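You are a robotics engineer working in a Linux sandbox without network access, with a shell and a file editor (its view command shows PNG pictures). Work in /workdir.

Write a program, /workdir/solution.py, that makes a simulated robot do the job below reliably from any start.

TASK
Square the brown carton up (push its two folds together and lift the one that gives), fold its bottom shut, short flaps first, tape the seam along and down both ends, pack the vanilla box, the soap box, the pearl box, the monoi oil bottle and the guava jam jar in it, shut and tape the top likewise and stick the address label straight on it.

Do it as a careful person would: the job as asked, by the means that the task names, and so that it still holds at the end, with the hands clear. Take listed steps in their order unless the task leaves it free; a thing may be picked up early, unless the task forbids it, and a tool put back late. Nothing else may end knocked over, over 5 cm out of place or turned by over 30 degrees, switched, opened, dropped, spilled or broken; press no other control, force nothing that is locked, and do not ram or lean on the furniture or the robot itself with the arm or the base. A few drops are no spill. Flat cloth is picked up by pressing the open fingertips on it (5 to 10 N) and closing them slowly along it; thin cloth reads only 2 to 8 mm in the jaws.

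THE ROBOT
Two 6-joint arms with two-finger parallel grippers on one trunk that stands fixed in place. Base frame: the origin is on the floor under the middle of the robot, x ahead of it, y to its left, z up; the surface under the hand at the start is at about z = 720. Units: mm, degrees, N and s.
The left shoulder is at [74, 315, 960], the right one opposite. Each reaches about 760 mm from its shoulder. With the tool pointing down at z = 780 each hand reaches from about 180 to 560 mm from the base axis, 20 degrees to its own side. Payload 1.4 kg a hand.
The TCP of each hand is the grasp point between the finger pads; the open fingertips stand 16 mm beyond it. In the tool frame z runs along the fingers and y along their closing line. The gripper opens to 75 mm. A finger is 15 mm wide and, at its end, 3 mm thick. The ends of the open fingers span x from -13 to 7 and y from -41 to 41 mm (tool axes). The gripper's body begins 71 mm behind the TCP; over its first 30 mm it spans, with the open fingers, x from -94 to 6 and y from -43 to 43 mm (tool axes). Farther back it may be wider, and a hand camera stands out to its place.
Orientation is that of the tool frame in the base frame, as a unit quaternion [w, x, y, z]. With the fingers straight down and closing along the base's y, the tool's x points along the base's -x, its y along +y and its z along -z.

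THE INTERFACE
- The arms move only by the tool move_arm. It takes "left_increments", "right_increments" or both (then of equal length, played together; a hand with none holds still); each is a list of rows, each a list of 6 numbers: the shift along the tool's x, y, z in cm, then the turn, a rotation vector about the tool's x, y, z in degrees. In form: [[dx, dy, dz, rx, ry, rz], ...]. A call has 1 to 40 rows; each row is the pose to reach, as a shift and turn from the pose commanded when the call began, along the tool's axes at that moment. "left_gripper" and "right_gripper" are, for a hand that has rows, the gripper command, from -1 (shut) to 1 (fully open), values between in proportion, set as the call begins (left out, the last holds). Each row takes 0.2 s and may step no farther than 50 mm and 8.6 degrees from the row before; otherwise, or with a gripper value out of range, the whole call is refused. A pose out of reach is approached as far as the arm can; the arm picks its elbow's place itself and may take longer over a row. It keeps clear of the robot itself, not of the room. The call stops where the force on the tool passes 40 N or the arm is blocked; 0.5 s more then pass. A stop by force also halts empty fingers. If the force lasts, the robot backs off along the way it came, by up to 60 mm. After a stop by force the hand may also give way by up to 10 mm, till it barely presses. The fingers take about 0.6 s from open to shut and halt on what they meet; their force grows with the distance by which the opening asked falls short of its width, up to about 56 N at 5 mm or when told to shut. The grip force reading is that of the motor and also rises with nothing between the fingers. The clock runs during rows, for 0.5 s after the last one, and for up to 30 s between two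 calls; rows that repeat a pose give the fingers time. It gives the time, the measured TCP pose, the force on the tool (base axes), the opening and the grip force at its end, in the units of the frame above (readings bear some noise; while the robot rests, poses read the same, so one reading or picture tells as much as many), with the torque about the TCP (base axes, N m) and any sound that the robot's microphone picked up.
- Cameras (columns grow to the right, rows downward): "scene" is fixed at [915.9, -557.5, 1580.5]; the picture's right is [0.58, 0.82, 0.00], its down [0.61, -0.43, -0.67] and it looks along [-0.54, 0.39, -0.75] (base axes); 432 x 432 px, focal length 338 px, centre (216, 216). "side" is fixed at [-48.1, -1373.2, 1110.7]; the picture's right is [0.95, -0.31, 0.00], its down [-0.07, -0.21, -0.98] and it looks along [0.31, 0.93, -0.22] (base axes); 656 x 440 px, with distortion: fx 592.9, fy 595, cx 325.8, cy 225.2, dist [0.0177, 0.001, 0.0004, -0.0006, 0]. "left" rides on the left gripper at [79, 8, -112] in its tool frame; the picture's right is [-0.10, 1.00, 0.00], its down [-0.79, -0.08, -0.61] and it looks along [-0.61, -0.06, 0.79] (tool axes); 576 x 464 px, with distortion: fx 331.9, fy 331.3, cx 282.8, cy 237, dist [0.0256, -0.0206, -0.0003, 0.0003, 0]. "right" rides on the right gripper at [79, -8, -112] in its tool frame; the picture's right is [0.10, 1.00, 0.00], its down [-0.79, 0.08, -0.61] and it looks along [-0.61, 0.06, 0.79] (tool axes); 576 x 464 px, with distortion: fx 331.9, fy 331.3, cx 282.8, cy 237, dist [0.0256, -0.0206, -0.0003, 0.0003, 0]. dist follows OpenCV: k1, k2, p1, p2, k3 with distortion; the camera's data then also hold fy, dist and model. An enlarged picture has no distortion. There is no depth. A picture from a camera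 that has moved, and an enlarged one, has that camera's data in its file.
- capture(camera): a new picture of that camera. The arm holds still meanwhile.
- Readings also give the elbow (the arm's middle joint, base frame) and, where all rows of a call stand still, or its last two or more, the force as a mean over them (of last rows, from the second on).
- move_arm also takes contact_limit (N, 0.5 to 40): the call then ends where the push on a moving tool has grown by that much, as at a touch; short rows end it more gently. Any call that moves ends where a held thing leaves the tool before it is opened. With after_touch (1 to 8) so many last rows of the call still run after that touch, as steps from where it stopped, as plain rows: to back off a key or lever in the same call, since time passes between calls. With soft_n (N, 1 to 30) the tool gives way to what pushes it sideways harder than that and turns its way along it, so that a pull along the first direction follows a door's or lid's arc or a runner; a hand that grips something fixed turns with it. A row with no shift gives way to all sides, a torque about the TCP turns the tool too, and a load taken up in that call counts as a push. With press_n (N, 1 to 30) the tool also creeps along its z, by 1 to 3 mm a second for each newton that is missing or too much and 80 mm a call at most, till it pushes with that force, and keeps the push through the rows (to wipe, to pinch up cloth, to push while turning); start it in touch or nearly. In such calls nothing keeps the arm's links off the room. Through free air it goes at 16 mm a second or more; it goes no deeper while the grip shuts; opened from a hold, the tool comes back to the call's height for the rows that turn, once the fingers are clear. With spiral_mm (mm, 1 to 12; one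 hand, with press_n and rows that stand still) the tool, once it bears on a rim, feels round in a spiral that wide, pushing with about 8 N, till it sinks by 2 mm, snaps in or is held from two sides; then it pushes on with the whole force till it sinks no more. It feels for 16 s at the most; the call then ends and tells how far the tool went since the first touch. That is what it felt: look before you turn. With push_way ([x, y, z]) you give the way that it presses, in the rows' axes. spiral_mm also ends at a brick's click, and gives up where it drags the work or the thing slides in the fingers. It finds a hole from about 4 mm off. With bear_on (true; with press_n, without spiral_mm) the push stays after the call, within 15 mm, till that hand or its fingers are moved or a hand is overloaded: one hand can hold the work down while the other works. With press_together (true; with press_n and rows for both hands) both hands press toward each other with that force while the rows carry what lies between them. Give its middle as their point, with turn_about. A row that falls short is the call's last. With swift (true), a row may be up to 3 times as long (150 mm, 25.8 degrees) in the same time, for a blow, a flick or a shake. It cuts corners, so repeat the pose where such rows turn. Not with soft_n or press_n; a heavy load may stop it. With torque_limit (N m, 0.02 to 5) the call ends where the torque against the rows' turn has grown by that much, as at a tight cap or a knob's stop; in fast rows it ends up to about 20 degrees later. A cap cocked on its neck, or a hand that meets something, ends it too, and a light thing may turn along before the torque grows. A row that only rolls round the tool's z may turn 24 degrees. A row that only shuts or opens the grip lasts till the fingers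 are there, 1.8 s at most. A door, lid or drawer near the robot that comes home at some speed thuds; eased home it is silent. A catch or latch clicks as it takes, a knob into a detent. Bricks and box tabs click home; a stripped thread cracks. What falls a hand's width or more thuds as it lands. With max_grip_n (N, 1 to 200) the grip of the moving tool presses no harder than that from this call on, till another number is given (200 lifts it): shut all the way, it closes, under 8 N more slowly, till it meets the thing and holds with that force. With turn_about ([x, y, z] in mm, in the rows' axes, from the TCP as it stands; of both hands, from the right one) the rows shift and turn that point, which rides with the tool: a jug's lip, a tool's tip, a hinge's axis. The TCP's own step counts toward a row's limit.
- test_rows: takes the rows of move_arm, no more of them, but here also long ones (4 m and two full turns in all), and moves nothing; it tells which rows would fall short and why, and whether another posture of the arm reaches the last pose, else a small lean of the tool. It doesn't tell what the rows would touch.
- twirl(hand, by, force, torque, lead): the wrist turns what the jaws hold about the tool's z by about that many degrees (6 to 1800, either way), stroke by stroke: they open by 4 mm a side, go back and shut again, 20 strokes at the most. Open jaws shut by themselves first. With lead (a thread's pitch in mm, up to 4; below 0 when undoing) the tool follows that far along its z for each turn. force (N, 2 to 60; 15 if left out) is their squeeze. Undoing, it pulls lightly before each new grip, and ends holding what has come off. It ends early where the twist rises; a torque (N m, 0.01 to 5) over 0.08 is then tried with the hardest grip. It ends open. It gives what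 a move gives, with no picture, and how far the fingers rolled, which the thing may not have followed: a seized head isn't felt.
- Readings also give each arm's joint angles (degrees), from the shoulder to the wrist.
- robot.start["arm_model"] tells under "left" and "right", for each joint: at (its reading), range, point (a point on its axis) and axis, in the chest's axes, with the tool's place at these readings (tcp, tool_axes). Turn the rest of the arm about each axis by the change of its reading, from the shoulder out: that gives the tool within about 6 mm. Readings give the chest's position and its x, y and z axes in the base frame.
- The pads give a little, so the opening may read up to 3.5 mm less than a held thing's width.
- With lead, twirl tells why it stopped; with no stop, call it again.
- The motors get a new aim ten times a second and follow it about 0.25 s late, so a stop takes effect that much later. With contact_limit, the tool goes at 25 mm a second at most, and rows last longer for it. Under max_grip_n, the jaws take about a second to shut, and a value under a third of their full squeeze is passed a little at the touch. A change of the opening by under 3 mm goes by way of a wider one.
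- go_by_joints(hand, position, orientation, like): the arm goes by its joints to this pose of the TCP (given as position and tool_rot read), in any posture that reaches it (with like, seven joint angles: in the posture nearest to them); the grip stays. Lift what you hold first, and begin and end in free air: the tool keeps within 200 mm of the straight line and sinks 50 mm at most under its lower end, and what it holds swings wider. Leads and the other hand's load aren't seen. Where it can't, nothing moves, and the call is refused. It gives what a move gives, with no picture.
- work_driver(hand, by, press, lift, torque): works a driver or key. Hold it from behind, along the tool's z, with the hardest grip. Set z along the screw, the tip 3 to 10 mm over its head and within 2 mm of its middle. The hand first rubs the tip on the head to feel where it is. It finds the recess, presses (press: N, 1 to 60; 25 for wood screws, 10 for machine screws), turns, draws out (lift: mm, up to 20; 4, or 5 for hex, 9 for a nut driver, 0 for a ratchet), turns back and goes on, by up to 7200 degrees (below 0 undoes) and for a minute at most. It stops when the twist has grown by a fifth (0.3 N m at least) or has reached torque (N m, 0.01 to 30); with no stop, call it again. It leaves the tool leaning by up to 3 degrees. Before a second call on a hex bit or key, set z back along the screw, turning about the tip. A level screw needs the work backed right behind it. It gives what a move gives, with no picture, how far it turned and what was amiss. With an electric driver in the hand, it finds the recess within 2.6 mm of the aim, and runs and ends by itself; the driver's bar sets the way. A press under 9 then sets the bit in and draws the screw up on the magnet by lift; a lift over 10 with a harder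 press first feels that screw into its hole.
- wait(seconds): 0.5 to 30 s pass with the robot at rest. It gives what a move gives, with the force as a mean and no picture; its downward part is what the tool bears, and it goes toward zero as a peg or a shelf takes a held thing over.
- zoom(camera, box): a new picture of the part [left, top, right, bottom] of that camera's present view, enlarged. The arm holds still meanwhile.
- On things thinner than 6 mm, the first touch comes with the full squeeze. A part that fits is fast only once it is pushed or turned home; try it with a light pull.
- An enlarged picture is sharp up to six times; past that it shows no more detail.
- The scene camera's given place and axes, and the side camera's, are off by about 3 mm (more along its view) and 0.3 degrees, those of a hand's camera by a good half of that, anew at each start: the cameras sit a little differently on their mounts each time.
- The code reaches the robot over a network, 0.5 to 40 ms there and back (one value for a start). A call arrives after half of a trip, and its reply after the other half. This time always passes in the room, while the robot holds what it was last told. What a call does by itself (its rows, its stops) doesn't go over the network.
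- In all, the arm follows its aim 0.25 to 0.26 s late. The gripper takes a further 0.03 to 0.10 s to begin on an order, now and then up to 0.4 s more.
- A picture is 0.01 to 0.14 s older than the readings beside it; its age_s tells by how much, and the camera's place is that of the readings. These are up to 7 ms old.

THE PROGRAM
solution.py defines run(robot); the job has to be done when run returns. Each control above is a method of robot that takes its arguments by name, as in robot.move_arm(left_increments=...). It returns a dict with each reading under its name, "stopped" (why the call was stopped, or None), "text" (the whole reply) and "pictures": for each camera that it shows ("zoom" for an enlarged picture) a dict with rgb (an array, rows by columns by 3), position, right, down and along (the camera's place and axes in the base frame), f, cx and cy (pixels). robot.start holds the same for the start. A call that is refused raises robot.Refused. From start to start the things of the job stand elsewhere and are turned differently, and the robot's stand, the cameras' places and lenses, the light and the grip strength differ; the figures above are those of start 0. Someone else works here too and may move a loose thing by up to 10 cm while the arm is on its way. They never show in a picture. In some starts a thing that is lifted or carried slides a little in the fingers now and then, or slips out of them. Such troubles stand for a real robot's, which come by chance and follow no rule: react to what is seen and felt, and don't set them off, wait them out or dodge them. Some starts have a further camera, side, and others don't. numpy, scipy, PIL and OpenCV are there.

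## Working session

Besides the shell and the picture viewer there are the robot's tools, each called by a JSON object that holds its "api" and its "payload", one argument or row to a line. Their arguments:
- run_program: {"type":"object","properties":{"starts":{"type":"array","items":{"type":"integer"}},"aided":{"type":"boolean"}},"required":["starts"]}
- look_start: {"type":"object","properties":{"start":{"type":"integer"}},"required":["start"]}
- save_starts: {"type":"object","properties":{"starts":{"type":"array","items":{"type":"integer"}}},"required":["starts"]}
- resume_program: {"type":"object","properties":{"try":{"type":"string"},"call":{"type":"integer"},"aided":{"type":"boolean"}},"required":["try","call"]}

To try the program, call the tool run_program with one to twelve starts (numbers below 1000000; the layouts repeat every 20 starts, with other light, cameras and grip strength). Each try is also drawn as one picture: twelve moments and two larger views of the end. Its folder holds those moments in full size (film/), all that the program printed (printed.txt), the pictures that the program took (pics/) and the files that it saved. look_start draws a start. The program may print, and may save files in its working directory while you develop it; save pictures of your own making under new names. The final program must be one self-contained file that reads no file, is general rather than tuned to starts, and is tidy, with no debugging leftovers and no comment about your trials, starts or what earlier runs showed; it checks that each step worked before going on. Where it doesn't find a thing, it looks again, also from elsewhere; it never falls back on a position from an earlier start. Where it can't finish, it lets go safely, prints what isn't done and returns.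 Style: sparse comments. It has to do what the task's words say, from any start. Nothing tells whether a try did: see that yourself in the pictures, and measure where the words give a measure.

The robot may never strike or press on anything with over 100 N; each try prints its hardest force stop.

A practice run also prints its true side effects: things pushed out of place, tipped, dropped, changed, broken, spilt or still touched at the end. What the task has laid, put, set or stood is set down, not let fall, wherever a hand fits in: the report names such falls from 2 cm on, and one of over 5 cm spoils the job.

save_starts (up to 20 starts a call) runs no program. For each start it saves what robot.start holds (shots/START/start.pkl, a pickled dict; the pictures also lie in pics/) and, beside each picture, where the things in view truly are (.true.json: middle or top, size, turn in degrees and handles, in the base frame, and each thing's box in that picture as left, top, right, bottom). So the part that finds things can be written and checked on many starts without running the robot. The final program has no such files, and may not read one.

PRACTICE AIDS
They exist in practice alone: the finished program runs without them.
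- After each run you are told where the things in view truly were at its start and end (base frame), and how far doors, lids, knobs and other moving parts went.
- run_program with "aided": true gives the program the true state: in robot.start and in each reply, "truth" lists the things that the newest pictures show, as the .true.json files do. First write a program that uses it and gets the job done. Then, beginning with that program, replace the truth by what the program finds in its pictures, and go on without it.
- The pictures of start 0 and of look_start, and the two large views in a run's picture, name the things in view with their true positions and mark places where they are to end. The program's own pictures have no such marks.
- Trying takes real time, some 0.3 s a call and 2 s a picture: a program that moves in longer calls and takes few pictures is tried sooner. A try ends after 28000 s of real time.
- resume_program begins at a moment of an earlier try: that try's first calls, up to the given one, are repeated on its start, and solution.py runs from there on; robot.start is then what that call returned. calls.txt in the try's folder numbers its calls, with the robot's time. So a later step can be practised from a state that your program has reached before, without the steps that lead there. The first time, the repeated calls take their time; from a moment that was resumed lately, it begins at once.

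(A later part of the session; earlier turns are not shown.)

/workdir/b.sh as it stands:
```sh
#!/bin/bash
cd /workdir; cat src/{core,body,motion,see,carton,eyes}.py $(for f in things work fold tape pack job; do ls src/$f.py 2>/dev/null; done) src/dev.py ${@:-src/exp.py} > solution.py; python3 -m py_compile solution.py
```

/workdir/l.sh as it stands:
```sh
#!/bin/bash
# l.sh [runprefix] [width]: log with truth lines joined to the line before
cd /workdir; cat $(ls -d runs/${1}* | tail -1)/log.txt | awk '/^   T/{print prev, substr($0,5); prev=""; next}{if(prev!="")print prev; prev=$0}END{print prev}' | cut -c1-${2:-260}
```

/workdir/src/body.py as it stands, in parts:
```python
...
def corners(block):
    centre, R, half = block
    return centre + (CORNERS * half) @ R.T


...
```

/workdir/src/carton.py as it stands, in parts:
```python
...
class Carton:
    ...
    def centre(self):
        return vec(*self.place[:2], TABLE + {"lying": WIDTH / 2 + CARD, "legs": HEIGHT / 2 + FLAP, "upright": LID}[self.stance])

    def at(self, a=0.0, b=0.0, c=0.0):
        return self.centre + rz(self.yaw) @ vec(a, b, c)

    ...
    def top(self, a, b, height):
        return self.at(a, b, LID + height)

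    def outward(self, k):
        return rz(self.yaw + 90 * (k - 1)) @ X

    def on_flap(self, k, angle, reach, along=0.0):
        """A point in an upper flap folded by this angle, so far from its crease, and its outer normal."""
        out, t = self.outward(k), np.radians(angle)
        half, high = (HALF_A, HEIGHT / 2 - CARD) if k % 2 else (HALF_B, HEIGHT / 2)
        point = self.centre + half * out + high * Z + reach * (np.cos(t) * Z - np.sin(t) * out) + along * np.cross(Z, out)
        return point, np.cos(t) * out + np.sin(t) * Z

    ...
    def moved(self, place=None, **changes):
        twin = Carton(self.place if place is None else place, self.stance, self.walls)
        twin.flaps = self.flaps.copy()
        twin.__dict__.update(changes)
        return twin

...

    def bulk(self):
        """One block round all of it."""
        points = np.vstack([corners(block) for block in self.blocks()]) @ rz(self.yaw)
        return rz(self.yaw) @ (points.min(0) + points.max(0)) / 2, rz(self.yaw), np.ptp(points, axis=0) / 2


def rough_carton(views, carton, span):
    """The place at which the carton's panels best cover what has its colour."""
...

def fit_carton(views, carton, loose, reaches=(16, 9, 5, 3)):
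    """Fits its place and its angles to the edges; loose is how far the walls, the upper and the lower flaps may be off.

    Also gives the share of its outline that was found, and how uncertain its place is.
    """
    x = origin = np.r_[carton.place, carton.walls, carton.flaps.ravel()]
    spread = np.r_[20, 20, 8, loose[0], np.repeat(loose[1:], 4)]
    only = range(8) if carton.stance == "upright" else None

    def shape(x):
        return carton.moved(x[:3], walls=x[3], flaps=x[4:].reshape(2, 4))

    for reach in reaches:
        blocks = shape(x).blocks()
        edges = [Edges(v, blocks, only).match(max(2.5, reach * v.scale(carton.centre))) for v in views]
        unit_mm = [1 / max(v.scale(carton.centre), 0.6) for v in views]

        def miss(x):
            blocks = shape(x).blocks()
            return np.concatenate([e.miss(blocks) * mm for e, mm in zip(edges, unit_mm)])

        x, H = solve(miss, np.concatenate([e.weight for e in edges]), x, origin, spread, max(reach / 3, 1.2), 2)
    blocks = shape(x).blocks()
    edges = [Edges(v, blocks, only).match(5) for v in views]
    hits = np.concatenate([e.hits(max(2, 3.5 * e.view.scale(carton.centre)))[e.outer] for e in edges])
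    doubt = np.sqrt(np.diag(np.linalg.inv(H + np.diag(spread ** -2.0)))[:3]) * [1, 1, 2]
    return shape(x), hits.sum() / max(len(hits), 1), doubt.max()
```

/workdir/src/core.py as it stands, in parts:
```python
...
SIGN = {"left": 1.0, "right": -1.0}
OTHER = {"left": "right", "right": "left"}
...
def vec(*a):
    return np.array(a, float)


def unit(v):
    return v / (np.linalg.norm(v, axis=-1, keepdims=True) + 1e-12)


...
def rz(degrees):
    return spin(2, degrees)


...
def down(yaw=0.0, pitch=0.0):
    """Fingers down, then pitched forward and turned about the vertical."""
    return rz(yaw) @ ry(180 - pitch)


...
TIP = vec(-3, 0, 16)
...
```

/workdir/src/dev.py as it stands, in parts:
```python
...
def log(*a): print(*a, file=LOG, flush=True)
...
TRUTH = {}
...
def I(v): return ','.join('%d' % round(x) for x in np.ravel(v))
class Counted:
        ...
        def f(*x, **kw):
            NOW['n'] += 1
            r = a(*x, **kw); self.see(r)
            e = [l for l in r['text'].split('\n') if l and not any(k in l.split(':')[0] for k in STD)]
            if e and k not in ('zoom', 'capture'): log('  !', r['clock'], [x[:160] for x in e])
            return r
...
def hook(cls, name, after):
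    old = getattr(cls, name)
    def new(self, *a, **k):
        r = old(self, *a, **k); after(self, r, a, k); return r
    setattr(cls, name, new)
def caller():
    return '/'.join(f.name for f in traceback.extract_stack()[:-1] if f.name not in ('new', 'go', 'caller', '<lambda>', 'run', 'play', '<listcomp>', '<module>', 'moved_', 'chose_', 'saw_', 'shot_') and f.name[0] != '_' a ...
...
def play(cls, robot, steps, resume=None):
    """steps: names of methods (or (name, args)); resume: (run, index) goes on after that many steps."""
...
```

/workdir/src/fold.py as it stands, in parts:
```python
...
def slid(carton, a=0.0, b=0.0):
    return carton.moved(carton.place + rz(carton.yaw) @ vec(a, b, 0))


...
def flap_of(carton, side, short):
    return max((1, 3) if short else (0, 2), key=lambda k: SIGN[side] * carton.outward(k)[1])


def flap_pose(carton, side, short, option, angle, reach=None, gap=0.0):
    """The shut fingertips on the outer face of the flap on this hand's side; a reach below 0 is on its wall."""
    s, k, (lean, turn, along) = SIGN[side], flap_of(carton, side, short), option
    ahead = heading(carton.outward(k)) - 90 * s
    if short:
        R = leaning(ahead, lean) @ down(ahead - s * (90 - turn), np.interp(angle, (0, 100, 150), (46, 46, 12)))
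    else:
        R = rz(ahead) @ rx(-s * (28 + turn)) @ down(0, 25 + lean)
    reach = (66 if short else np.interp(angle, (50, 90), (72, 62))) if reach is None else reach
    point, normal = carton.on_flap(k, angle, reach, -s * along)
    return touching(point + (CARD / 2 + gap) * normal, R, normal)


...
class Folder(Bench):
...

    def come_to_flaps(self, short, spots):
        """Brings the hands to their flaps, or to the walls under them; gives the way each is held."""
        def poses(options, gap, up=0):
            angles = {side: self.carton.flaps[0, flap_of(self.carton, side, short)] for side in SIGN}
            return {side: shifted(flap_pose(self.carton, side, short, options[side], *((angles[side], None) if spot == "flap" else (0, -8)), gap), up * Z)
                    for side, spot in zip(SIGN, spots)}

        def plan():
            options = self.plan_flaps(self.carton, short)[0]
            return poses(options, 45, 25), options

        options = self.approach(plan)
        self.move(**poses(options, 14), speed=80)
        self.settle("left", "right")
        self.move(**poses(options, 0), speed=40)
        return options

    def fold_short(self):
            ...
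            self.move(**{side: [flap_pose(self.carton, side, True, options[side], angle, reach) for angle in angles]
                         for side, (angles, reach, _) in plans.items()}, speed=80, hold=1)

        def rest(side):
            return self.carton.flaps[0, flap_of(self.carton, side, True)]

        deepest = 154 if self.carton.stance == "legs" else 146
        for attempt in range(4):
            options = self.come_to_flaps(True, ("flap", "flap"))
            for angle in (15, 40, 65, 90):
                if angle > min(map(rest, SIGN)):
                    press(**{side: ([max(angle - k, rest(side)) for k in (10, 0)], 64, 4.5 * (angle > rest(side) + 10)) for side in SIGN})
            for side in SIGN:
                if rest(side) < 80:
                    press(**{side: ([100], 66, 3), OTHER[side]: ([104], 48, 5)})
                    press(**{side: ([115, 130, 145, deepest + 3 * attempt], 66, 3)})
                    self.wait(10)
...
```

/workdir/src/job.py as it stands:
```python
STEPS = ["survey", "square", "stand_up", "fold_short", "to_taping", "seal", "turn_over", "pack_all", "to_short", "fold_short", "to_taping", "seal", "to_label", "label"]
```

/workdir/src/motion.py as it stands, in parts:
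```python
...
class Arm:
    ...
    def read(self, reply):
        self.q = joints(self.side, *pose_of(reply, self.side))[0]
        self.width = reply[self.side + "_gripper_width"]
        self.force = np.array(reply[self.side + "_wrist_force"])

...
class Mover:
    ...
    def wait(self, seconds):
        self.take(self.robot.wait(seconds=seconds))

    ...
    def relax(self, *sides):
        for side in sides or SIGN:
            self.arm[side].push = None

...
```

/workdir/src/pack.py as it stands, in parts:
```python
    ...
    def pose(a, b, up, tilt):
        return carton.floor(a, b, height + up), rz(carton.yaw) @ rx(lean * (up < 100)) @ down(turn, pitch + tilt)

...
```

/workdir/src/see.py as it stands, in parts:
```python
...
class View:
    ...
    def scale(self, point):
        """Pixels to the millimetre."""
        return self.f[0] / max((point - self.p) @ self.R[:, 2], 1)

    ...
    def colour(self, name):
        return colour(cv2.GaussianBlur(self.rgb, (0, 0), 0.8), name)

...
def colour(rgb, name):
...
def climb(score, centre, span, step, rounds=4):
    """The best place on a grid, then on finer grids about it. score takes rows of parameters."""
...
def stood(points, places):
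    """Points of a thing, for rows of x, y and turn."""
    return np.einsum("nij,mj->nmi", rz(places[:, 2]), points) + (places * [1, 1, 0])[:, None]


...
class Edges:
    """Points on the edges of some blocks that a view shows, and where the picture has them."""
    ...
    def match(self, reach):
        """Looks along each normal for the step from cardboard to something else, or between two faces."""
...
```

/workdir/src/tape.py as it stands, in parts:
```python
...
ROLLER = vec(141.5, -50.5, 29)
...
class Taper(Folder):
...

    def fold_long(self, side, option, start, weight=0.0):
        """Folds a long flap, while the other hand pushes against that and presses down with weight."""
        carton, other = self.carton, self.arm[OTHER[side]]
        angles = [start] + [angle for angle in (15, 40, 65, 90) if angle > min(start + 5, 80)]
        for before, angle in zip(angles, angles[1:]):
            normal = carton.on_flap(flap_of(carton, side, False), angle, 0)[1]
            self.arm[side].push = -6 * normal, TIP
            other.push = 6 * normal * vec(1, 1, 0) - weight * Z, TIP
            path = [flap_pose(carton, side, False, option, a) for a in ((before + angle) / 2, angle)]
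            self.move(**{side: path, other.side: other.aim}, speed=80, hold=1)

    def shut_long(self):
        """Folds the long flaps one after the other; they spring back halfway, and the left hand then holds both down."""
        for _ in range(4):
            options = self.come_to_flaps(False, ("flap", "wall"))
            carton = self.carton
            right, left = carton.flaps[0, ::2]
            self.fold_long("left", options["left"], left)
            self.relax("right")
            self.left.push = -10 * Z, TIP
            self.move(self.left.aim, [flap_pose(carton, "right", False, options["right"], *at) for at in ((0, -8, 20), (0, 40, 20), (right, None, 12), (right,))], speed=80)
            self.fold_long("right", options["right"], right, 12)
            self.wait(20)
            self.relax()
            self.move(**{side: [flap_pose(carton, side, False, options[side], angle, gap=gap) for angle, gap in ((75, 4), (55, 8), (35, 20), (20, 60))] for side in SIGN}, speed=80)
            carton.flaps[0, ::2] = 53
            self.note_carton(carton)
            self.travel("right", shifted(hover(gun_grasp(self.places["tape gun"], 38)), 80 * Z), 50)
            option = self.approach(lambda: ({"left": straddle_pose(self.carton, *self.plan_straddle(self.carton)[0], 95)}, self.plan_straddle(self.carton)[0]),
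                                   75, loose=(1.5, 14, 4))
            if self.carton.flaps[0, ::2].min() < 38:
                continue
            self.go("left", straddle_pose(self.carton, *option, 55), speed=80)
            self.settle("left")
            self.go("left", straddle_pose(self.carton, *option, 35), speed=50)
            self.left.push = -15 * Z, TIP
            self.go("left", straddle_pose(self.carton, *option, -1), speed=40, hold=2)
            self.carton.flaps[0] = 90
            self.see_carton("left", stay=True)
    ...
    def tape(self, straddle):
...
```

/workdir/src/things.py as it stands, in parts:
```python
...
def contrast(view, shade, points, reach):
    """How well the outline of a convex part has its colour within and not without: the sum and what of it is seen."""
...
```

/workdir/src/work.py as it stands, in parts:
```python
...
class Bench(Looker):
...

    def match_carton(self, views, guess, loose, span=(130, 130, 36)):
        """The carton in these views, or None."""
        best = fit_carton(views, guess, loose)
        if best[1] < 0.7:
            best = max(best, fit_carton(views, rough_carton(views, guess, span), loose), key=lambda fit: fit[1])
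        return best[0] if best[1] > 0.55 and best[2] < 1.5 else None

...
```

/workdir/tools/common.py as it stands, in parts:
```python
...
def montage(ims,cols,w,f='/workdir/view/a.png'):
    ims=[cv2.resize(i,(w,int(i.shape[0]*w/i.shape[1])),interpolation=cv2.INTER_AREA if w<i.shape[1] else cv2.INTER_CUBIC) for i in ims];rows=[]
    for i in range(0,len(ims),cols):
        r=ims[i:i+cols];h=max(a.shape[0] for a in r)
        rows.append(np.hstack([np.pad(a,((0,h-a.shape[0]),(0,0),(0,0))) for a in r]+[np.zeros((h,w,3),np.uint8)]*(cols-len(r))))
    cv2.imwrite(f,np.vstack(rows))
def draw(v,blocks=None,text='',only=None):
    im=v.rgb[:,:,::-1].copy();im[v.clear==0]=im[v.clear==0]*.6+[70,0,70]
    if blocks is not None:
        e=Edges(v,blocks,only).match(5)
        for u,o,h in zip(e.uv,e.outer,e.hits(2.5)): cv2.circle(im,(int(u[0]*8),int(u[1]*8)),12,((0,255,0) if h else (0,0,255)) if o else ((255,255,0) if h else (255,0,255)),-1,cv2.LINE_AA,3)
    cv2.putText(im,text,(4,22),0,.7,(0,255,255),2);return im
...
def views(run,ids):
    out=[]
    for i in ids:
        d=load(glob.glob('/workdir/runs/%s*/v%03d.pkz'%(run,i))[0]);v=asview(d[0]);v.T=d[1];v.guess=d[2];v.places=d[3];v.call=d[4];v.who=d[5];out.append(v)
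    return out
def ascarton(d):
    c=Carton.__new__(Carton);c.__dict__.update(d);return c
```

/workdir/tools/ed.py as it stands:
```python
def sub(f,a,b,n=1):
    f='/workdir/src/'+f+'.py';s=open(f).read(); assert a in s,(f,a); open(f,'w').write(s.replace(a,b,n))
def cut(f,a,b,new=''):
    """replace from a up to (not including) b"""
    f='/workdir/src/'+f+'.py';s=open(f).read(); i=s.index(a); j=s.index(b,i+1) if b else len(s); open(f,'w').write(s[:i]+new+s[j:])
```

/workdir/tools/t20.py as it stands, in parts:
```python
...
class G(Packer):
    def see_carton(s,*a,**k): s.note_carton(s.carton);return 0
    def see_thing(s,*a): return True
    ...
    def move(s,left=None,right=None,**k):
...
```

View /workdir/view/a.png

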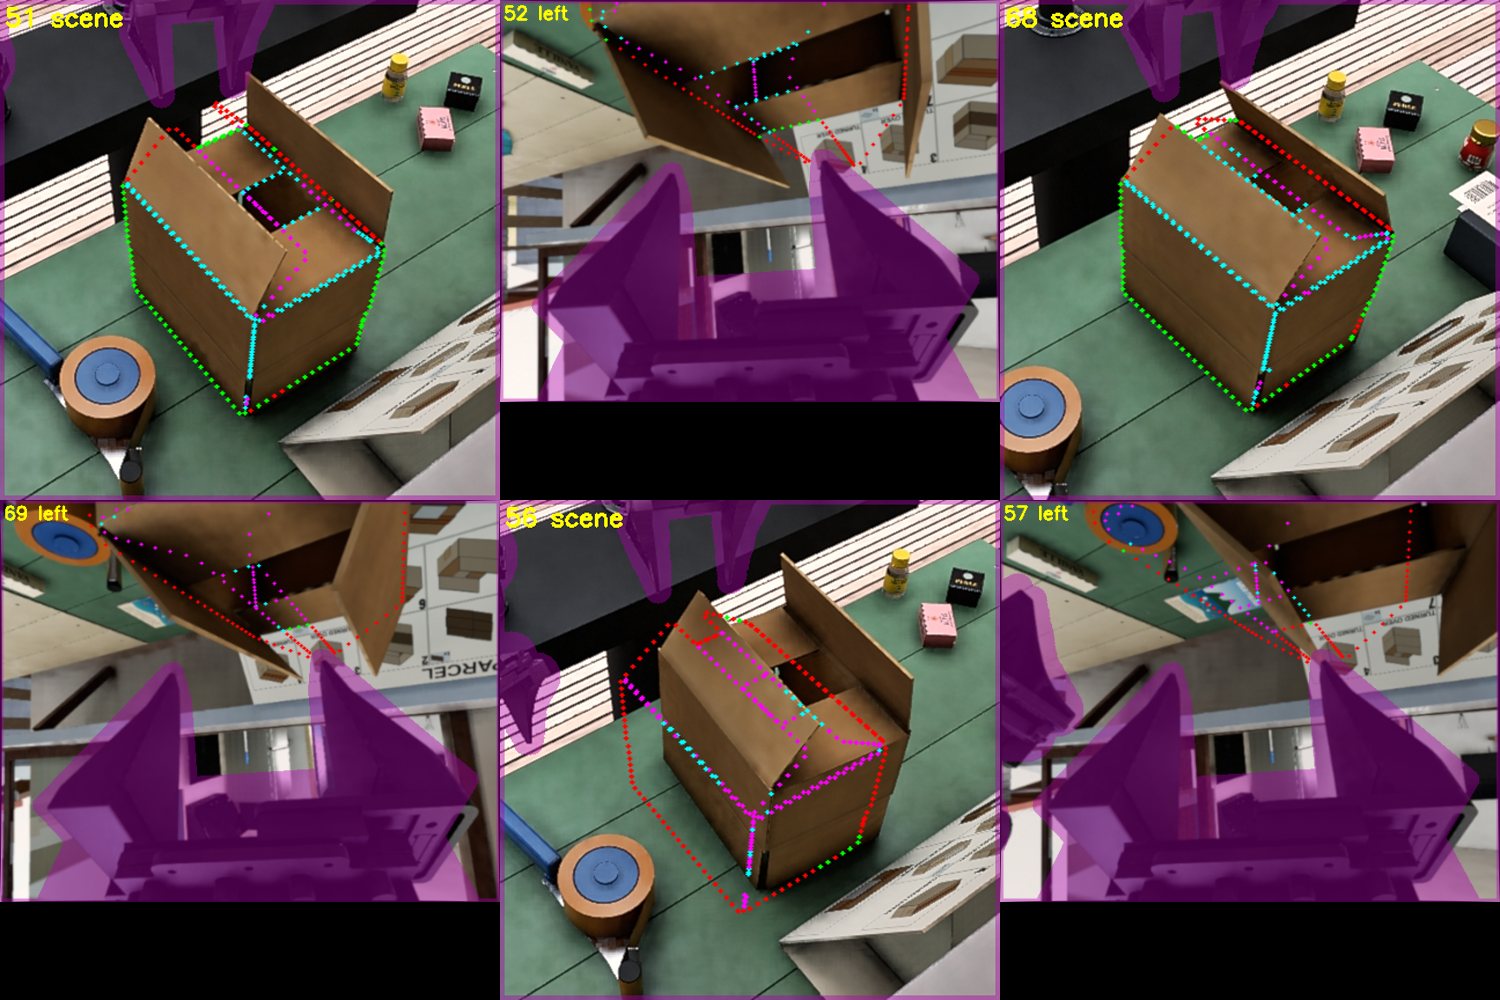

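```bash
cd /workdir && export OMP_NUM_THREADS=1 && python3 - <<'E'
exec(open('tools/ed.py').read())
sub('carton','def fit_carton(','''def support(views, carton, only=None, within=3.0):
    """How well the pictures bear out the edges of these panels."""
    blocks, total, count = carton.blocks(), 0, 12
    for view in views:
        pixels = np.clip(within * view.scale(carton.centre), 1.5, 7)
        edges = Edges(view, blocks, only, 14).match(pixels + 0.9)
        total += (edges.weight * np.exp(-(edges.offset / pixels) ** 2) * np.where(edges.outer, 1, 1.6)).sum()
        count += len(edges.uv)
    return total / count


def scan_angles(views, carton):
    """Tries all angles of the walls of a lying carton, or of each upper flap of a standing one."""
    if carton.stance == "lying":
        return max((carton.moved(walls=angle) for angle in np.arange(2.0, 120, 4)), key=lambda c: support(views, c, within=6))
    for k in (0, 2, 1, 3):
        tries = [carton.moved() for _ in range(22 + 5 * (k % 2))]
        for n, twin in enumerate(tries):
            twin.flaps[0, k] = 5 * n - 15
        carton = max([carton] + tries, key=lambda c: support(views, c, [4 + k], 5) + 0.02 * (c is carton))
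    return carton


def fit_carton(''')
cut('work','    def match_carton','    def see_carton','''    def match_carton(self, views, guess, loose):
        """The carton in these views, or None."""
        def better(start):
            return max(best, fit_carton(views, start, loose), key=lambda fit: support(views, fit[0]))

        best = fit_carton(views, guess, loose)
        if best[1] < 0.7:
            best = better(rough_carton(views, guess, (130, 130, 36)))
        if max(loose) > 10 or (best[1] < 0.75 and max(loose) > 1):
            best = better(scan_angles(views, best[0]))
        return best[0] if best[1] > 0.6 and best[2] < 1.5 else None

''')
E
cat >> tools/common.py <<'E'
def trueflaps(T,c):
    out=np.full(4,np.nan)
    for n,t in T.items():
        if n.endswith('flap') and t['pivot'][2]>c.centre[2]+20:
            d=vec(*t['pivot'])-c.centre;out[np.argmax([unit(d*[1,1,0])@c.outward(k) for k in range(4)])]=t['now']
    return out
def groups(run):
    V=views(run,sorted(int(f[-7:-4]) for f in glob.glob('/workdir/runs/%s*/v*.pkz'%run)));G=[]
    for v in V:
        if 'see_carton' not in v.who or 'look' in v.who: continue
        if v.name=='scene':G.append([v])
        elif G:G[-1].append(v)
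    return G
E
cat > tools/t26.py <<'E'
exec(open('tools/common.py').read())
b=Bench.__new__(Bench)
for run in sys.argv[1:]:
  for G in groups(run):
    c=ascarton(G[0].guess);t=time.time()
    if c.stance=='lying':continue
    r=b.match_carton(G,c,(3,20,4))
    if r is None:print(run,G[0].id,len(G),'None');continue
    tf=trueflaps(G[-1].T,r);print(run,G[0].id,len(G),np.round(r.flaps[0]),np.round(tf),'BAD' if np.nanmax(abs(tf-r.flaps[0]))>7 else '','%.1fs'%(time.time()-t),'sup %.2f'%support(G,r))
E
python3 tools/t26.py 046 047 048
```

```text
046 32 1 [-3.  4.  0. -4.] [ 0. -0. nan  0.]  1.9s sup 0.56
046 33 3 [ 2. -0. -2. -2.] [ 0. -0.  0.  0.]  2.8s sup 0.58
046 36 2 None
046 40 1 None
046 43 1 None
046 44 3 [-2.  1. -1. 63.] [ 0.  1.  0. 64.]  2.9s sup 0.61
046 47 2 [-2. 62. -1. 50.] [ 0. 64.  0. 49.]  3.2s sup 0.52
046 49 3 [-2. 62. -0. 47.] [ 0. 64.  0. 49.]  2.8s sup 0.54
046 52 2 [-1. 76. -1. 81.] [ 0. 63.  0. 80.] BAD 3.2s sup 0.57
046 54 3 [-1. 71. -2. 79.] [ 0. 63.  0. 80.] BAD 3.0s sup 0.59
046 57 2 [-1. 64. -2. 80.] [ 0. 66.  0. 80.]  3.2s sup 0.57
046 59 2 [ 1. 64. -0. 80.] [ 0. 66.  0. 80.]  2.1s sup 0.58
046 61 2 [ 1. 64. -0. 79.] [ 0. 66.  1. 80.]  2.1s sup 0.65
047 32 1 [-0.  1. -1. -2.] [ 0. -0. nan  0.]  1.3s sup 0.53
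047 33 3 [ 0.  0. -0. -2.] [ 0. -0.  0.  0.]  2.8s sup 0.59
047 36 3 [-1. 90. -0. 91.] [ 0. 92.  0.  0.] BAD 3.1s sup 0.54
048 39 2 [ 0. 90. -0. 91.] [ 0. 91.  0. 91.]  2.1s sup 0.63
048 41 2 [ 1. 90. -0. 89.] [ 0. 91.  0. 91.]  2.2s sup 0.67
048 43 3 [ 1. 91. -1. 90.] [ 0. 91.  0. 91.]  2.8s sup 0.67
048 46 2 [25. 89.  4. 89.] [26. 91.  4. 90.]  3.2s sup 0.59
048 50 1 [27. 91.  4. 89.] [26. 91.  4. 90.]  2.0s sup 0.66
048 51 2 [25. 88.  4. 89.] [26. 91.  4. 90.]  3.2s sup 0.63
048 53 3 [26. 89.  4. 89.] [26. 91.  4. 90.]  2.9s sup 0.60
048 56 2 [38. 88.  9. 88.] [38. 91. 10. 90.]  3.2s sup 0.66
048 58 2 [38. 89.  8. 89.] [38. 91. 10. 90.]  3.1s sup 0.60
048 60 3 [38. 89.  9. 88.] [38. 91. 10. 90.]  2.9s sup 0.63
048 63 2 [38. 81. 93. 89.] [38. 90. 26. 90.] BAD 3.2s sup 0.50
048 67 1 None
048 68 2 [38. 88. 26. 89.] [38. 90. 26. 90.]  3.1s sup 0.51
048 70 2 [ 77. 124.  93. 105.] [34. 90. 39. 97.] BAD 3.2s sup 0.43
```

```bash
cd /workdir && export OMP_NUM_THREADS=1 && python3 - <<'E'
exec(open('tools/common.py').read())
ims=[]
for run,ids in (('046',[36,37]),('048',[63,64]),('046',[52,53]),('048',[67]),('046',[43])):
    G=views(run,ids);c=ascarton(G[0].guess);r=rough_carton(G,c,(130,130,36));f=fit_carton(G,r,(3,20,4));s=scan_angles(G,f[0]);f2=fit_carton(G,s,(3,20,4))
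    print(run,ids,c.place,r.place,f[0].place,'%.2f'%f[1],f[0].flaps[0],s.flaps[0],f2[0].flaps[0],'%.2f'%f2[1],trueflaps(G[-1].T,f2[0]))
    ims+=[draw(v,f2[0].blocks(),'%s %s'%(v.id,v.name)) for v in G]
montage(ims,4,420)
E
```

```text
046 [36, 37] [364.6  16.9  87.2] [341.9 -37.3 105.2] [341.3 -43.3 101.5] 0.43 [-0.6  0.2 -3.1 88.4] [-15.    0.2  35.   75. ] [-15.8   2.   34.9  76.7] 0.44 [ 0.   1.3  0.  63.7]
048 [63, 64] [ 440.  -108.7   -5.6] [454.  -66.7  -7.1] [454.2 -64.4  -1.9] 0.39 [44.9 86.9 66.2 87.6] [35.  86.9 90.  87.6] [37.7 80.9 92.6 89.3] 0.71 [37.6 90.5 26.4 90.2]
046 [52, 53] [358.9 -17.3  86.7] [351.9 -73.3  85.2] [351.4 -72.2  87.2] 0.83 [-0.7 75.8 -1.3 80.6] [-0.7 60.  -1.3 80.6] [-0.6 62.6 -1.3 78.5] 0.88 [ 0.  63.3  0.  80.4]
048 [67] [ 440.  -108.7   -5.6] [443.5 -42.2  -7.1] [443.8 -44.8  -7.4] 0.39 [36.4 92.5 51.1 90. ] [36.4 92.5 51.1 90. ] [43.9 91.7 45.7 89.5] 0.36 [37.6 90.5 26.4 90.2]
046 [43] [364.6  16.9  87.2] [315.6 -42.6  61.7] [331.4 -54.1  63.2] 0.39 [ 6.5 -0.4 -0.6 97.9] [-10.   -0.4   5.   97.9] [-3.9  0.4  1.2 94.5] 0.50 [ 0.   1.3  0.  63.7]
```

View /workdir/view/a.png

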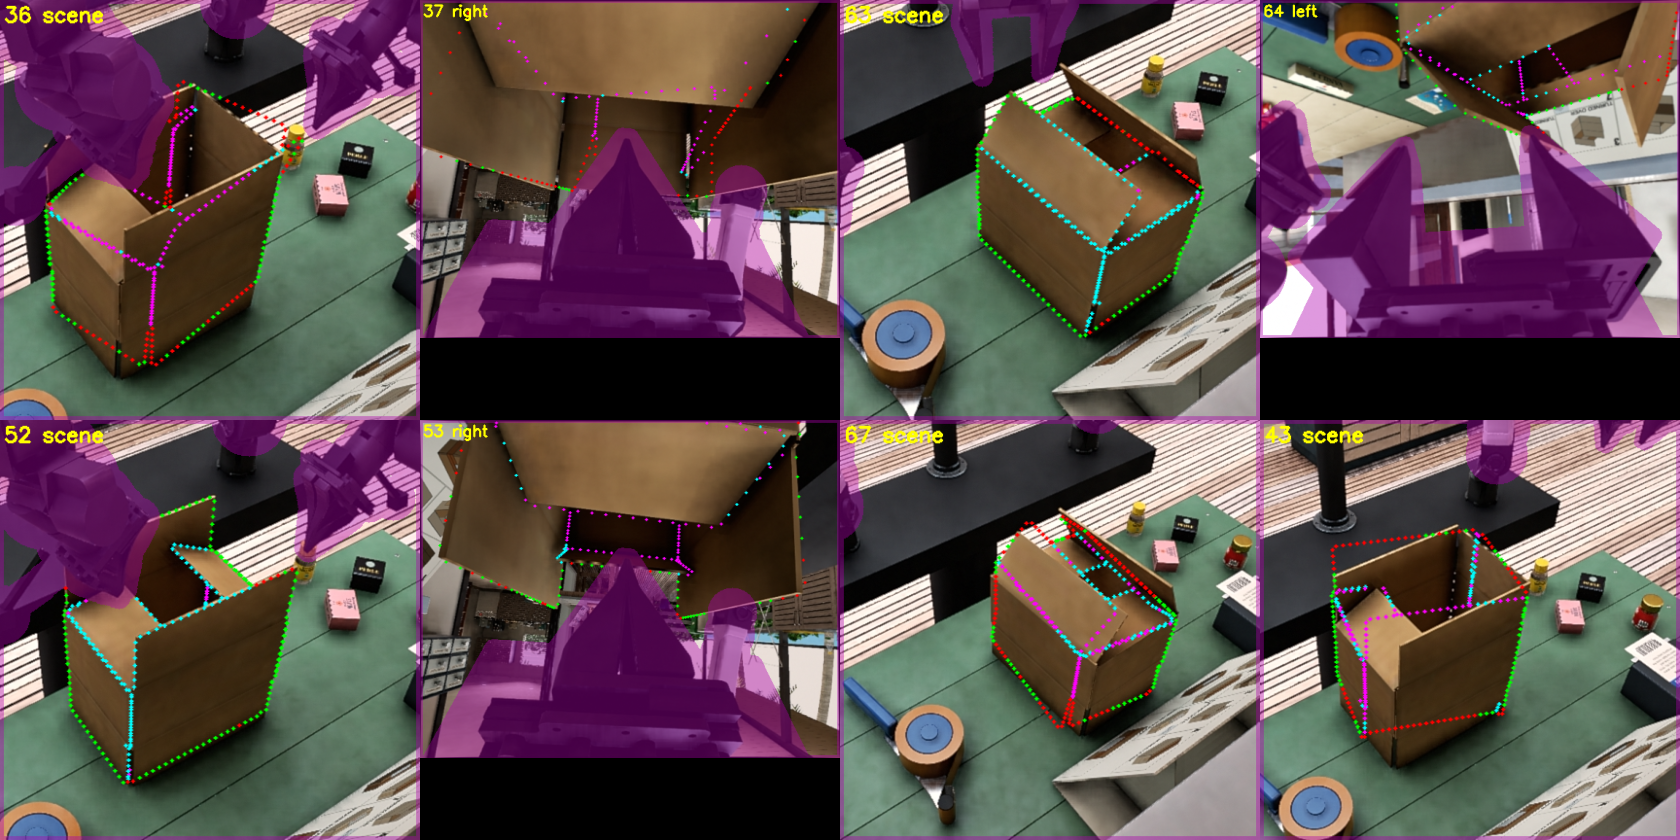

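```bash
cd /workdir && export OMP_NUM_THREADS=1 && python3 - <<'E'
exec(open('tools/ed.py').read())
cut('carton','    def bulk(self)','def scan_angles','''    def bulk(self, body=False):
        """One block round all of it, or round all but its upper flaps."""
        blocks = self.blocks()
        points = np.vstack([corners(block) for block in (blocks[:4] + blocks[8:] if body else blocks)]) @ rz(self.yaw)
        return rz(self.yaw) @ (points.min(0) + points.max(0)) / 2, rz(self.yaw), np.ptp(points, axis=0) / 2


def rough_carton(views, carton, span):
    """The place at which the carton's panels best cover what has its colour, and its outline lies on the rim of that."""
    home = carton.moved((0, 0, 0))
    grid = np.array(list(itertools.product((-1, -0.35, 0.35, 1), (0,), (-1, 1))))
    points = np.vstack([c + (grid * (half - 5)) @ R.T for c, R, half in home.blocks()])
    hull = corners(home.bulk(carton.stance != "lying"))
    maps = [cv2.GaussianBlur((1.4 * v.colour("card") - 0.4 - 0.6 * v.colour("table")) * v.clear, (0, 0), 1.5) for v in views]
    reach = max(2, round(9 * views[0].scale(carton.centre)))

    def score(places):
        moved = stood(points, places)
        away = ((places - carton.place) / np.multiply(span, 2)) ** 2
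        rim = contrast(views[0], "card", stood(hull, places), reach)[0]
        return np.mean([v.at(m, moved).mean(1) for v, m in zip(views, maps)], 0) + 1.5 * rim - 0.1 * away.sum(1)

    return carton.moved(climb(score, carton.place, span, (12, 12, 6), 3)[0])


def support(views, carton, only=None, within=3.0):
    """How many edge points of these panels the pictures bear out, less those that they don't."""
    blocks, total = carton.blocks(), 0
    for view in views:
        pixels = np.clip(within * view.scale(carton.centre), 1.5, 7)
        edges = Edges(view, blocks, only, 16).match(pixels + 0.9)
        total += ((edges.weight * np.exp(-(edges.offset / pixels) ** 2) - np.where(edges.outer, 0.4, 0.15)) * np.where(edges.outer, 1, 1.6)).sum()
    return total


''')
sub('carton','support(views, c, [4 + k], 5) + 0.02 * (c is carton))','support(views, c, range(4, 8), 5) + (c is carton))')
sub('work','max(best, fit_carton(views, start, loose), key=lambda fit: support(views, fit[0]))','max(best, fit_carton(views, start, loose, reaches), key=lambda fit: support(views, fit[0]))')
sub('work','def better(start):','def better(start, *reaches):')
sub('work','(130, 130, 36)))','(130, 130, 36)), 12, 7, 5, 3)')
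sub('work','better(scan_angles(views, best[0]))','better(scan_angles(views, best[0]), 7, 5, 3)')
E
python3 tools/t26.py 046 047 048
```

```text
046 32 1 [ 1. 12.  1. -5.] [ 0. -0. nan  0.] BAD 2.8s sup 22.21
046 33 3 [ 2. -0. -2. -2.] [ 0. -0.  0.  0.]  4.3s sup 52.73
046 36 2 None
046 40 1 None
046 43 1 [ 1.  2. -4. 82.] [ 0.  1.  0. 64.] BAD 2.6s sup 5.32
046 44 3 [-2.  1. -1. 63.] [ 0.  1.  0. 64.]  4.1s sup 77.29
046 47 2 [-2. 62. -1. 50.] [ 0. 64.  0. 49.]  4.4s sup 58.27
046 49 3 [-2. 62.  0. 47.] [ 0. 64.  0. 49.]  4.3s sup 72.03
046 52 2 [-1. 63. -1. 78.] [ 0. 63.  0. 80.]  4.6s sup 72.19
046 54 3 [-1. 63. -2. 79.] [ 0. 63.  0. 80.]  4.3s sup 103.78
046 57 2 [-1. 64. -2. 80.] [ 0. 66.  0. 80.]  4.4s sup 72.27
046 59 2 [ 1. 64. -0. 80.] [ 0. 66.  0. 80.]  3.0s sup 76.20
046 61 2 [ 1. 65. -0. 79.] [ 0. 66.  1. 80.]  3.0s sup 95.53
047 32 1 [-1.  1.  0. -1.] [ 0. -0. nan  0.]  1.7s sup 35.33
047 33 3 [ 1. -0. -0. -1.] [ 0. -0.  0.  0.]  4.1s sup 67.08
047 36 3 [-1. 90. -0. 91.] [ 0. 92.  0.  0.] BAD 4.4s sup 103.33
048 39 2 [ 0. 90. -0. 91.] [ 0. 91.  0. 91.]  2.9s sup 101.12
048 41 2 [ 1. 90. -0. 89.] [ 0. 91.  0. 91.]  3.0s sup 100.86
048 43 3 [ 1. 91. -1. 90.] [ 0. 91.  0. 91.]  4.1s sup 83.96
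048 46 2 [25. 89.  4. 89.] [26. 91.  4. 90.]  4.5s sup 82.59
048 50 1 [27. 91.  4. 89.] [26. 91.  4. 90.]  2.8s sup 65.06
048 51 2 [25. 88.  3. 89.] [26. 91.  4. 90.]  4.5s sup 101.55
048 53 3 [25. 88.  3. 88.] [26. 91.  4. 90.]  4.2s sup 81.61
048 56 2 [38. 88.  9. 88.] [38. 91. 10. 90.]  4.6s sup 109.36
048 58 2 [38. 89.  8. 89.] [38. 91. 10. 90.]  4.6s sup 93.04
048 60 3 [38. 89.  9. 88.] [38. 91. 10. 90.]  4.1s sup 95.92
048 63 2 [38. 88. 25. 89.] [38. 90. 26. 90.]  4.6s sup 86.09
048 67 1 [37. 89. 25. 88.] [38. 90. 26. 90.]  2.8s sup 63.95
048 68 2 [38. 89. 25. 89.] [38. 90. 26. 90.]  4.4s sup 65.86
048 70 2 [ 78. 108.  96. 102.] [34. 90. 39. 97.] BAD 4.1s sup 29.55
```

```bash
cd /workdir && export OMP_NUM_THREADS=1 && python3 - <<'E'
exec(open('tools/ed.py').read())
sub('fold','np.interp(angle, (50, 90), (72, 62))','np.interp(angle, (45, 90), (74, 62))')
sub('fold','''"""Brings the hands to their flaps, or to the walls under them; gives the way each is held."""''','''"""Brings the hands to their flaps, so far from the creases; gives the way each is held."""''')
sub('fold','def come_to_flaps(self, short, spots)','def come_to_flaps(self, short, reaches)')
sub('fold','''*((angles[side], None) if spot == "flap" else (0, -8)), gap), up * Z)
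                    for side, spot in zip(SIGN, spots)}''','''angles[side], reach, gap), up * Z)
                    for side, reach in zip(SIGN, reaches)}''')
sub('fold','self.come_to_flaps(True, ("flap", "flap"))','self.come_to_flaps(True, (66, 66))')
cut('tape','    def fold_long','            self.wait(20)','''    def fold_long(self, side, option, start, weight=0.0):
        """Folds a long flap. The other hand pushes against that, and the carton goes where it yields; or it presses down."""
        carton, other = self.carton, self.arm[OTHER[side]]
        angles = [start] + [angle for angle in (10, 20, 31, 43, 56, 72, 90) if angle > min(start + 5, 80)]
        for before, angle in zip(angles, angles[1:]):
            normal = carton.on_flap(flap_of(carton, side, False), (before + angle) / 2, 0)[1]
            if not weight and before < 50:
                self.carton = slid(carton, b=(other.pose[0] - other.aim[0]) @ rz(carton.yaw)[:, 1])
            self.arm[side].push = -6.5 * normal, TIP
            other.push = (3 if weight else 6.5) * normal * vec(1, 1, 0) - weight * Z, TIP
            self.move(**{side: flap_pose(self.carton, side, False, option, angle), other.side: other.aim}, speed=80, hold=1)

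    def shut_long(self):
        """Folds the long flaps one after the other; they spring back halfway, and the left hand then holds both down."""
        for _ in range(4):
            options = self.come_to_flaps(False, (74, 35 if self.carton.flaps[0, 0] < 20 else 10))
            right, left = self.carton.flaps[0, ::2]
            self.fold_long("left", options["left"], left)
            carton = self.carton
            self.relax("right")
            self.left.push = -12 * Z, TIP
            self.move(self.left.aim, [flap_pose(carton, "right", False, options["right"], right, *at) for at in ((35, 14), (74, 14), (74, 0))], speed=80)
            self.fold_long("right", options["right"], right, 14)
''')
sub('tape','''if self.carton.flaps[0, ::2].min() < 38:''','''if self.carton.flaps[0, ::2].min() < 42:''')
E
cat > src/exp.py <<'E'
def gun_(g,r,a,k):
    t=TRUTH.get('blue tape gun')
    if t and g.right.hold and 'roll' in caller():
        p,R=g.right.pose;q=p+R@(g.right.hold[0]+g.right.hold[1]@ROLLER)
        log('      roller',I(rz(-g.carton.yaw)@(q-g.carton.top(0,0,0))))
hook(Mover,'move',gun_)
def long_(g): g.straddle=g.shut_long()
def tape_(g): g.tape(g.straddle)
def run(robot):
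    g=play(Packer,robot,STEPS[:5]+[long_],resume=('048_start0',5))
E
./b.sh
```

```text
(no output)
```

{"api": "resume_program", "payload": {
  "try": "048_start0",
  "call": 130,
  "aided": true
}}

```text
start 0: the program ran to its end; ended at 312 s after 37 calls; force stops 0; side effects: gift carton front bottom is still touched; picture: runs/049_start0/film.png
truly, at the start (base frame, mm): brown carton middle [405.0, 35.0, 722.0], turned -90.0 degrees; vanilla box middle [488.0, -574.0, 733.0], turned 179.0 degrees; brown carton inside top [355.0, 35.0, 808.0], turned -90.0 degrees; soap box middle [349.0, 301.0, 734.0], turned -39.0 degrees; pearl box middle [313.0, 402.0, 737.0], turned 36.0 degrees; monoi oil bottle middle [242.0, 315.0, 759.0], turned 64.0 degrees; guava jam jar middle [444.0, 419.0, 753.0], turned -56.0 degrees; address label middle [565.0, 295.0, 795.0], turned -90.0 degrees; brown carton back bottom flap middle [306.0, -135.0, 732.0], turned to 0.0 degrees (shut 90.0, open 0.0); brown carton front bottom flap middle [306.0, 35.0, 722.0], turned to 0.0 degrees (shut 90.0, open 0.0); brown carton right bottom flap middle [310.0, -170.0, 725.0], turned to -0.0 degrees (shut 90.0, open 0.0); brown carton left bottom flap middle [310.0, 70.0, 729.0], turned to 0.0 degrees (shut 90.0, open 0.0); brown carton back wall middle [405.0, -135.0, 732.0], turned to 178.0 degrees (shut 90.0, open 0.0); brown carton right wall middle [405.0, -170.0, 725.0], turned to 2.0 degrees (shut 90.0, open 0.0); brown carton left wall middle [405.0, 70.0, 729.0], turned to 2.0 degrees (shut 90.0, open 0.0); brown carton back top flap middle [504.0, -135.0, 732.0], turned to 0.0 degrees (shut 90.0, open 0.0)
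truly, at the end (base frame, mm): brown carton middle [429.0, 8.0, 861.0], turned -177.0 degrees; vanilla box middle [488.0, -574.0, 733.0], turned 179.0 degrees; brown carton inside top [435.0, -78.0, 911.0], turned -177.0 degrees; soap box middle [349.0, 301.0, 734.0], turned -39.0 degrees; pearl box middle [313.0, 402.0, 737.0], turned 36.0 degrees; monoi oil bottle middle [242.0, 315.0, 759.0], turned 64.0 degrees; guava jam jar middle [444.0, 419.0, 753.0], turned -56.0 degrees; address label middle [565.0, 295.0, 795.0], turned -90.0 degrees; brown carton right bottom flap middle [355.0, -84.0, 912.0], turned to 91.0 degrees (shut 90.0, open 0.0); brown carton right wall middle [312.0, -86.0, 861.0], turned to 89.0 degrees (shut 90.0, open 0.0); brown carton front bottom flap middle [432.0, -35.0, 916.0], turned to 90.3 degrees (shut 90.0, open 0.0); brown carton back bottom flap middle [435.0, -131.0, 943.0], turned to 52.9 degrees (shut 90.0, open 0.0); brown carton right top flap middle [312.0, -86.0, 766.0], turned to 0.0 degrees (shut 90.0, open 0.0); brown carton back wall middle [437.0, -165.0, 861.0], turned to 91.0 degrees (shut 90.0, open 0.0); blue tape gun middle [424.0, -371.0, 749.0], turned 10.0 degrees; brown carton left bottom flap middle [512.0, -73.0, 912.0], turned to 91.2 degrees (shut 90.0, open 0.0)
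truly, parts that move: brown carton back bottom flap turns from 90 (shut) to 0 (open) degrees: 0 at the start, 0 to 89.6 on the way, 52.9 at the end; brown carton front bottom flap turns from 90 (shut) to 0 (open) degrees: 0 at the start, -2.6 to 90.3 on the way, 90.3 at the end; brown carton right bottom flap turns from 90 (shut) to 0 (open) degrees: -0 at the start, -0 to 91.2 on the way, 91 at the end; brown carton left bottom flap turns from 90 (shut) to 0 (open) degrees: 0 at the start, 0 to 91.4 on the way, 91.2 at the end; brown carton back wall turns from 90 (shut) to 0 (open) degrees: 178 at the start, 91 to 178 on the way, 91 at the end; brown carton right wall turns from 90 (shut) to 0 (open) degrees: 2 at the start, 2 to 89 on the way, 89 at the end; brown carton left wall turns from 90 (shut) to 0 (open) degrees: 2 at the start, 2 to 88.1 on the way, 87.9 at the end; brown carton back top flap turns from 90 (shut) to 0 (open) degrees: 0 at the start, 0 to 1.7 on the way, 1.7 at the end
```

```bash
cd /workdir && ./l.sh 049 170 | grep -v 'fit_carton\|choose' | head -60
```

```text
== 5 <function long_ at 0x7f28095d0c20>
m131 t252 me_to_flaps/approach/arrive/travel r e1,0,0 F2,-2,2 w0 brow=430,-9,861,-175,90
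m132 t255 me_to_flaps/approach/arrive/travel l e-1,0,0 F-2,1,-1 w0 
  SAW v45 legs [430.7 -96.4   5.1] w92 1,90,-1,90 0,0,-1,0 off 4 
m136 t257 long_/shut_long/come_to_flaps l e-3,2,-1 F0,2,0 w0 r e0,0,-3 F3,0,1 w0 
m137 t258 ng_/shut_long/come_to_flaps/settle l e1,-2,0 F-3,3,-2 w0 r e0,0,0 F2,0,1 w0 
m138 t259 ng_/shut_long/come_to_flaps/settle l e2,0,-1 F3,-2,2 w0 
m139 t259 long_/shut_long/come_to_flaps l e2,0,2 F-1,1,0 w0 r e0,0,1 F0,-1,0 w0 
m140 t260 long_/shut_long/fold_long l e-1,-6,4 F-2,6,-1 w0 r e-3,8,3 F2,-4,0 w0 brow=429,-5,863,-175,91 bbf=6 fbf=13
m141 t261 long_/shut_long/fold_long l e-1,-5,4 F-2,6,0 w0 r e-3,8,3 F2,-5,-1 w0 fbf=15
m142 t262 long_/shut_long/fold_long l e0,-1,0 F-1,7,1 w0 r e-3,8,3 F3,-4,0 w0 btf=2 fbf=24
m143 t263 long_/shut_long/fold_long l e-1,0,1 F-2,6,3 w0 r e-3,8,2 F1,-3,0 w0 fbf=35
m144 t264 long_/shut_long/fold_long l e-1,-3,3 F0,3,7 w0 r e-3,7,2 F2,-3,1 w0 fbf=51
m145 t265 long_/shut_long/fold_long l e-1,-4,1 F1,2,6 w0 r e-3,6,2 F1,-2,-1 w0 bbf=4 fbf=69
m146 t267 long_/shut_long/fold_long l e0,-5,-1 F1,-2,5 w0 r e-2,5,2 F0,0,0 w0 bbf=2 fbf=88 ftf=3
m147 t268 long_/shut_long brow=430,-2,861,-175,90 fbf=90
m148 t269 long_/shut_long/fold_long l e-3,-4,-7 F1,2,15 w0 r e-4,7,3 F0,-5,-1 w0 bbf=13
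m149 t270 long_/shut_long/fold_long l e-3,-4,-7 F-1,3,15 w0 r e-4,4,4 F2,-6,2 w0 bbf=20
m150 t271 long_/shut_long/fold_long l e-3,-3,-7 F-1,3,15 w0 r e-4,6,4 F0,-5,4 w0 bbf=30
m151 t272 long_/shut_long/fold_long l e-3,-3,-7 F0,1,14 w0 r e-5,5,5 F0,-3,4 w0 bbf=40
m152 t273 long_/shut_long/fold_long l e-3,-2,-7 F-1,1,13 w0 r e-5,7,4 F1,-2,5 w0 bbf=54
m153 t274 long_/shut_long/fold_long l e-3,-2,-7 F0,0,14 w0 r e-4,7,3 F2,-1,5 w0 bbf=69
m154 t275 long_/shut_long/fold_long l e-2,-2,-7 F-1,0,14 w0 r e-5,6,-1 F1,1,5 w0 bbf=88
m156 t299 long_/shut_long l e2,-1,-1 F0,0,-1 w0 r e-1,1,3 F0,0,0 w0 bbf=53 fbf=53
m157 t301 long_/shut_long/travel r e1,-1,-3 F0,0,0 w50 
m158 t303 _/shut_long/approach/arrive/travel l e-1,0,3 F-1,5,-2 w74 
  SAW v47 legs [429.8 -91.3   4.6] w92 53,90,53,86 5,0,-1,-1 off 3 
m161 t307 long_/shut_long l e0,1,2 F0,0,1 w74 
m162 t307 long_/shut_long/settle l e-2,0,-3 F0,-1,1 w74 
m163 t308 long_/shut_long/settle l e0,1,-2 F2,-1,-1 w74 
m164 t309 long_/shut_long l e2,-2,4 F0,-1,2 w74 fbf=55
m165 t311 long_/shut_long l e-15,23,-9 F-4,-1,22 w74 brow=429,8,861,-177,90 fbf=90
  SAW v49 legs [430.3 -79.4   3.4] w91 90,91,88,90 0,0,-1,-3 off 12 
== ck06 call 167 t311 cpu 6 21:23:02
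```

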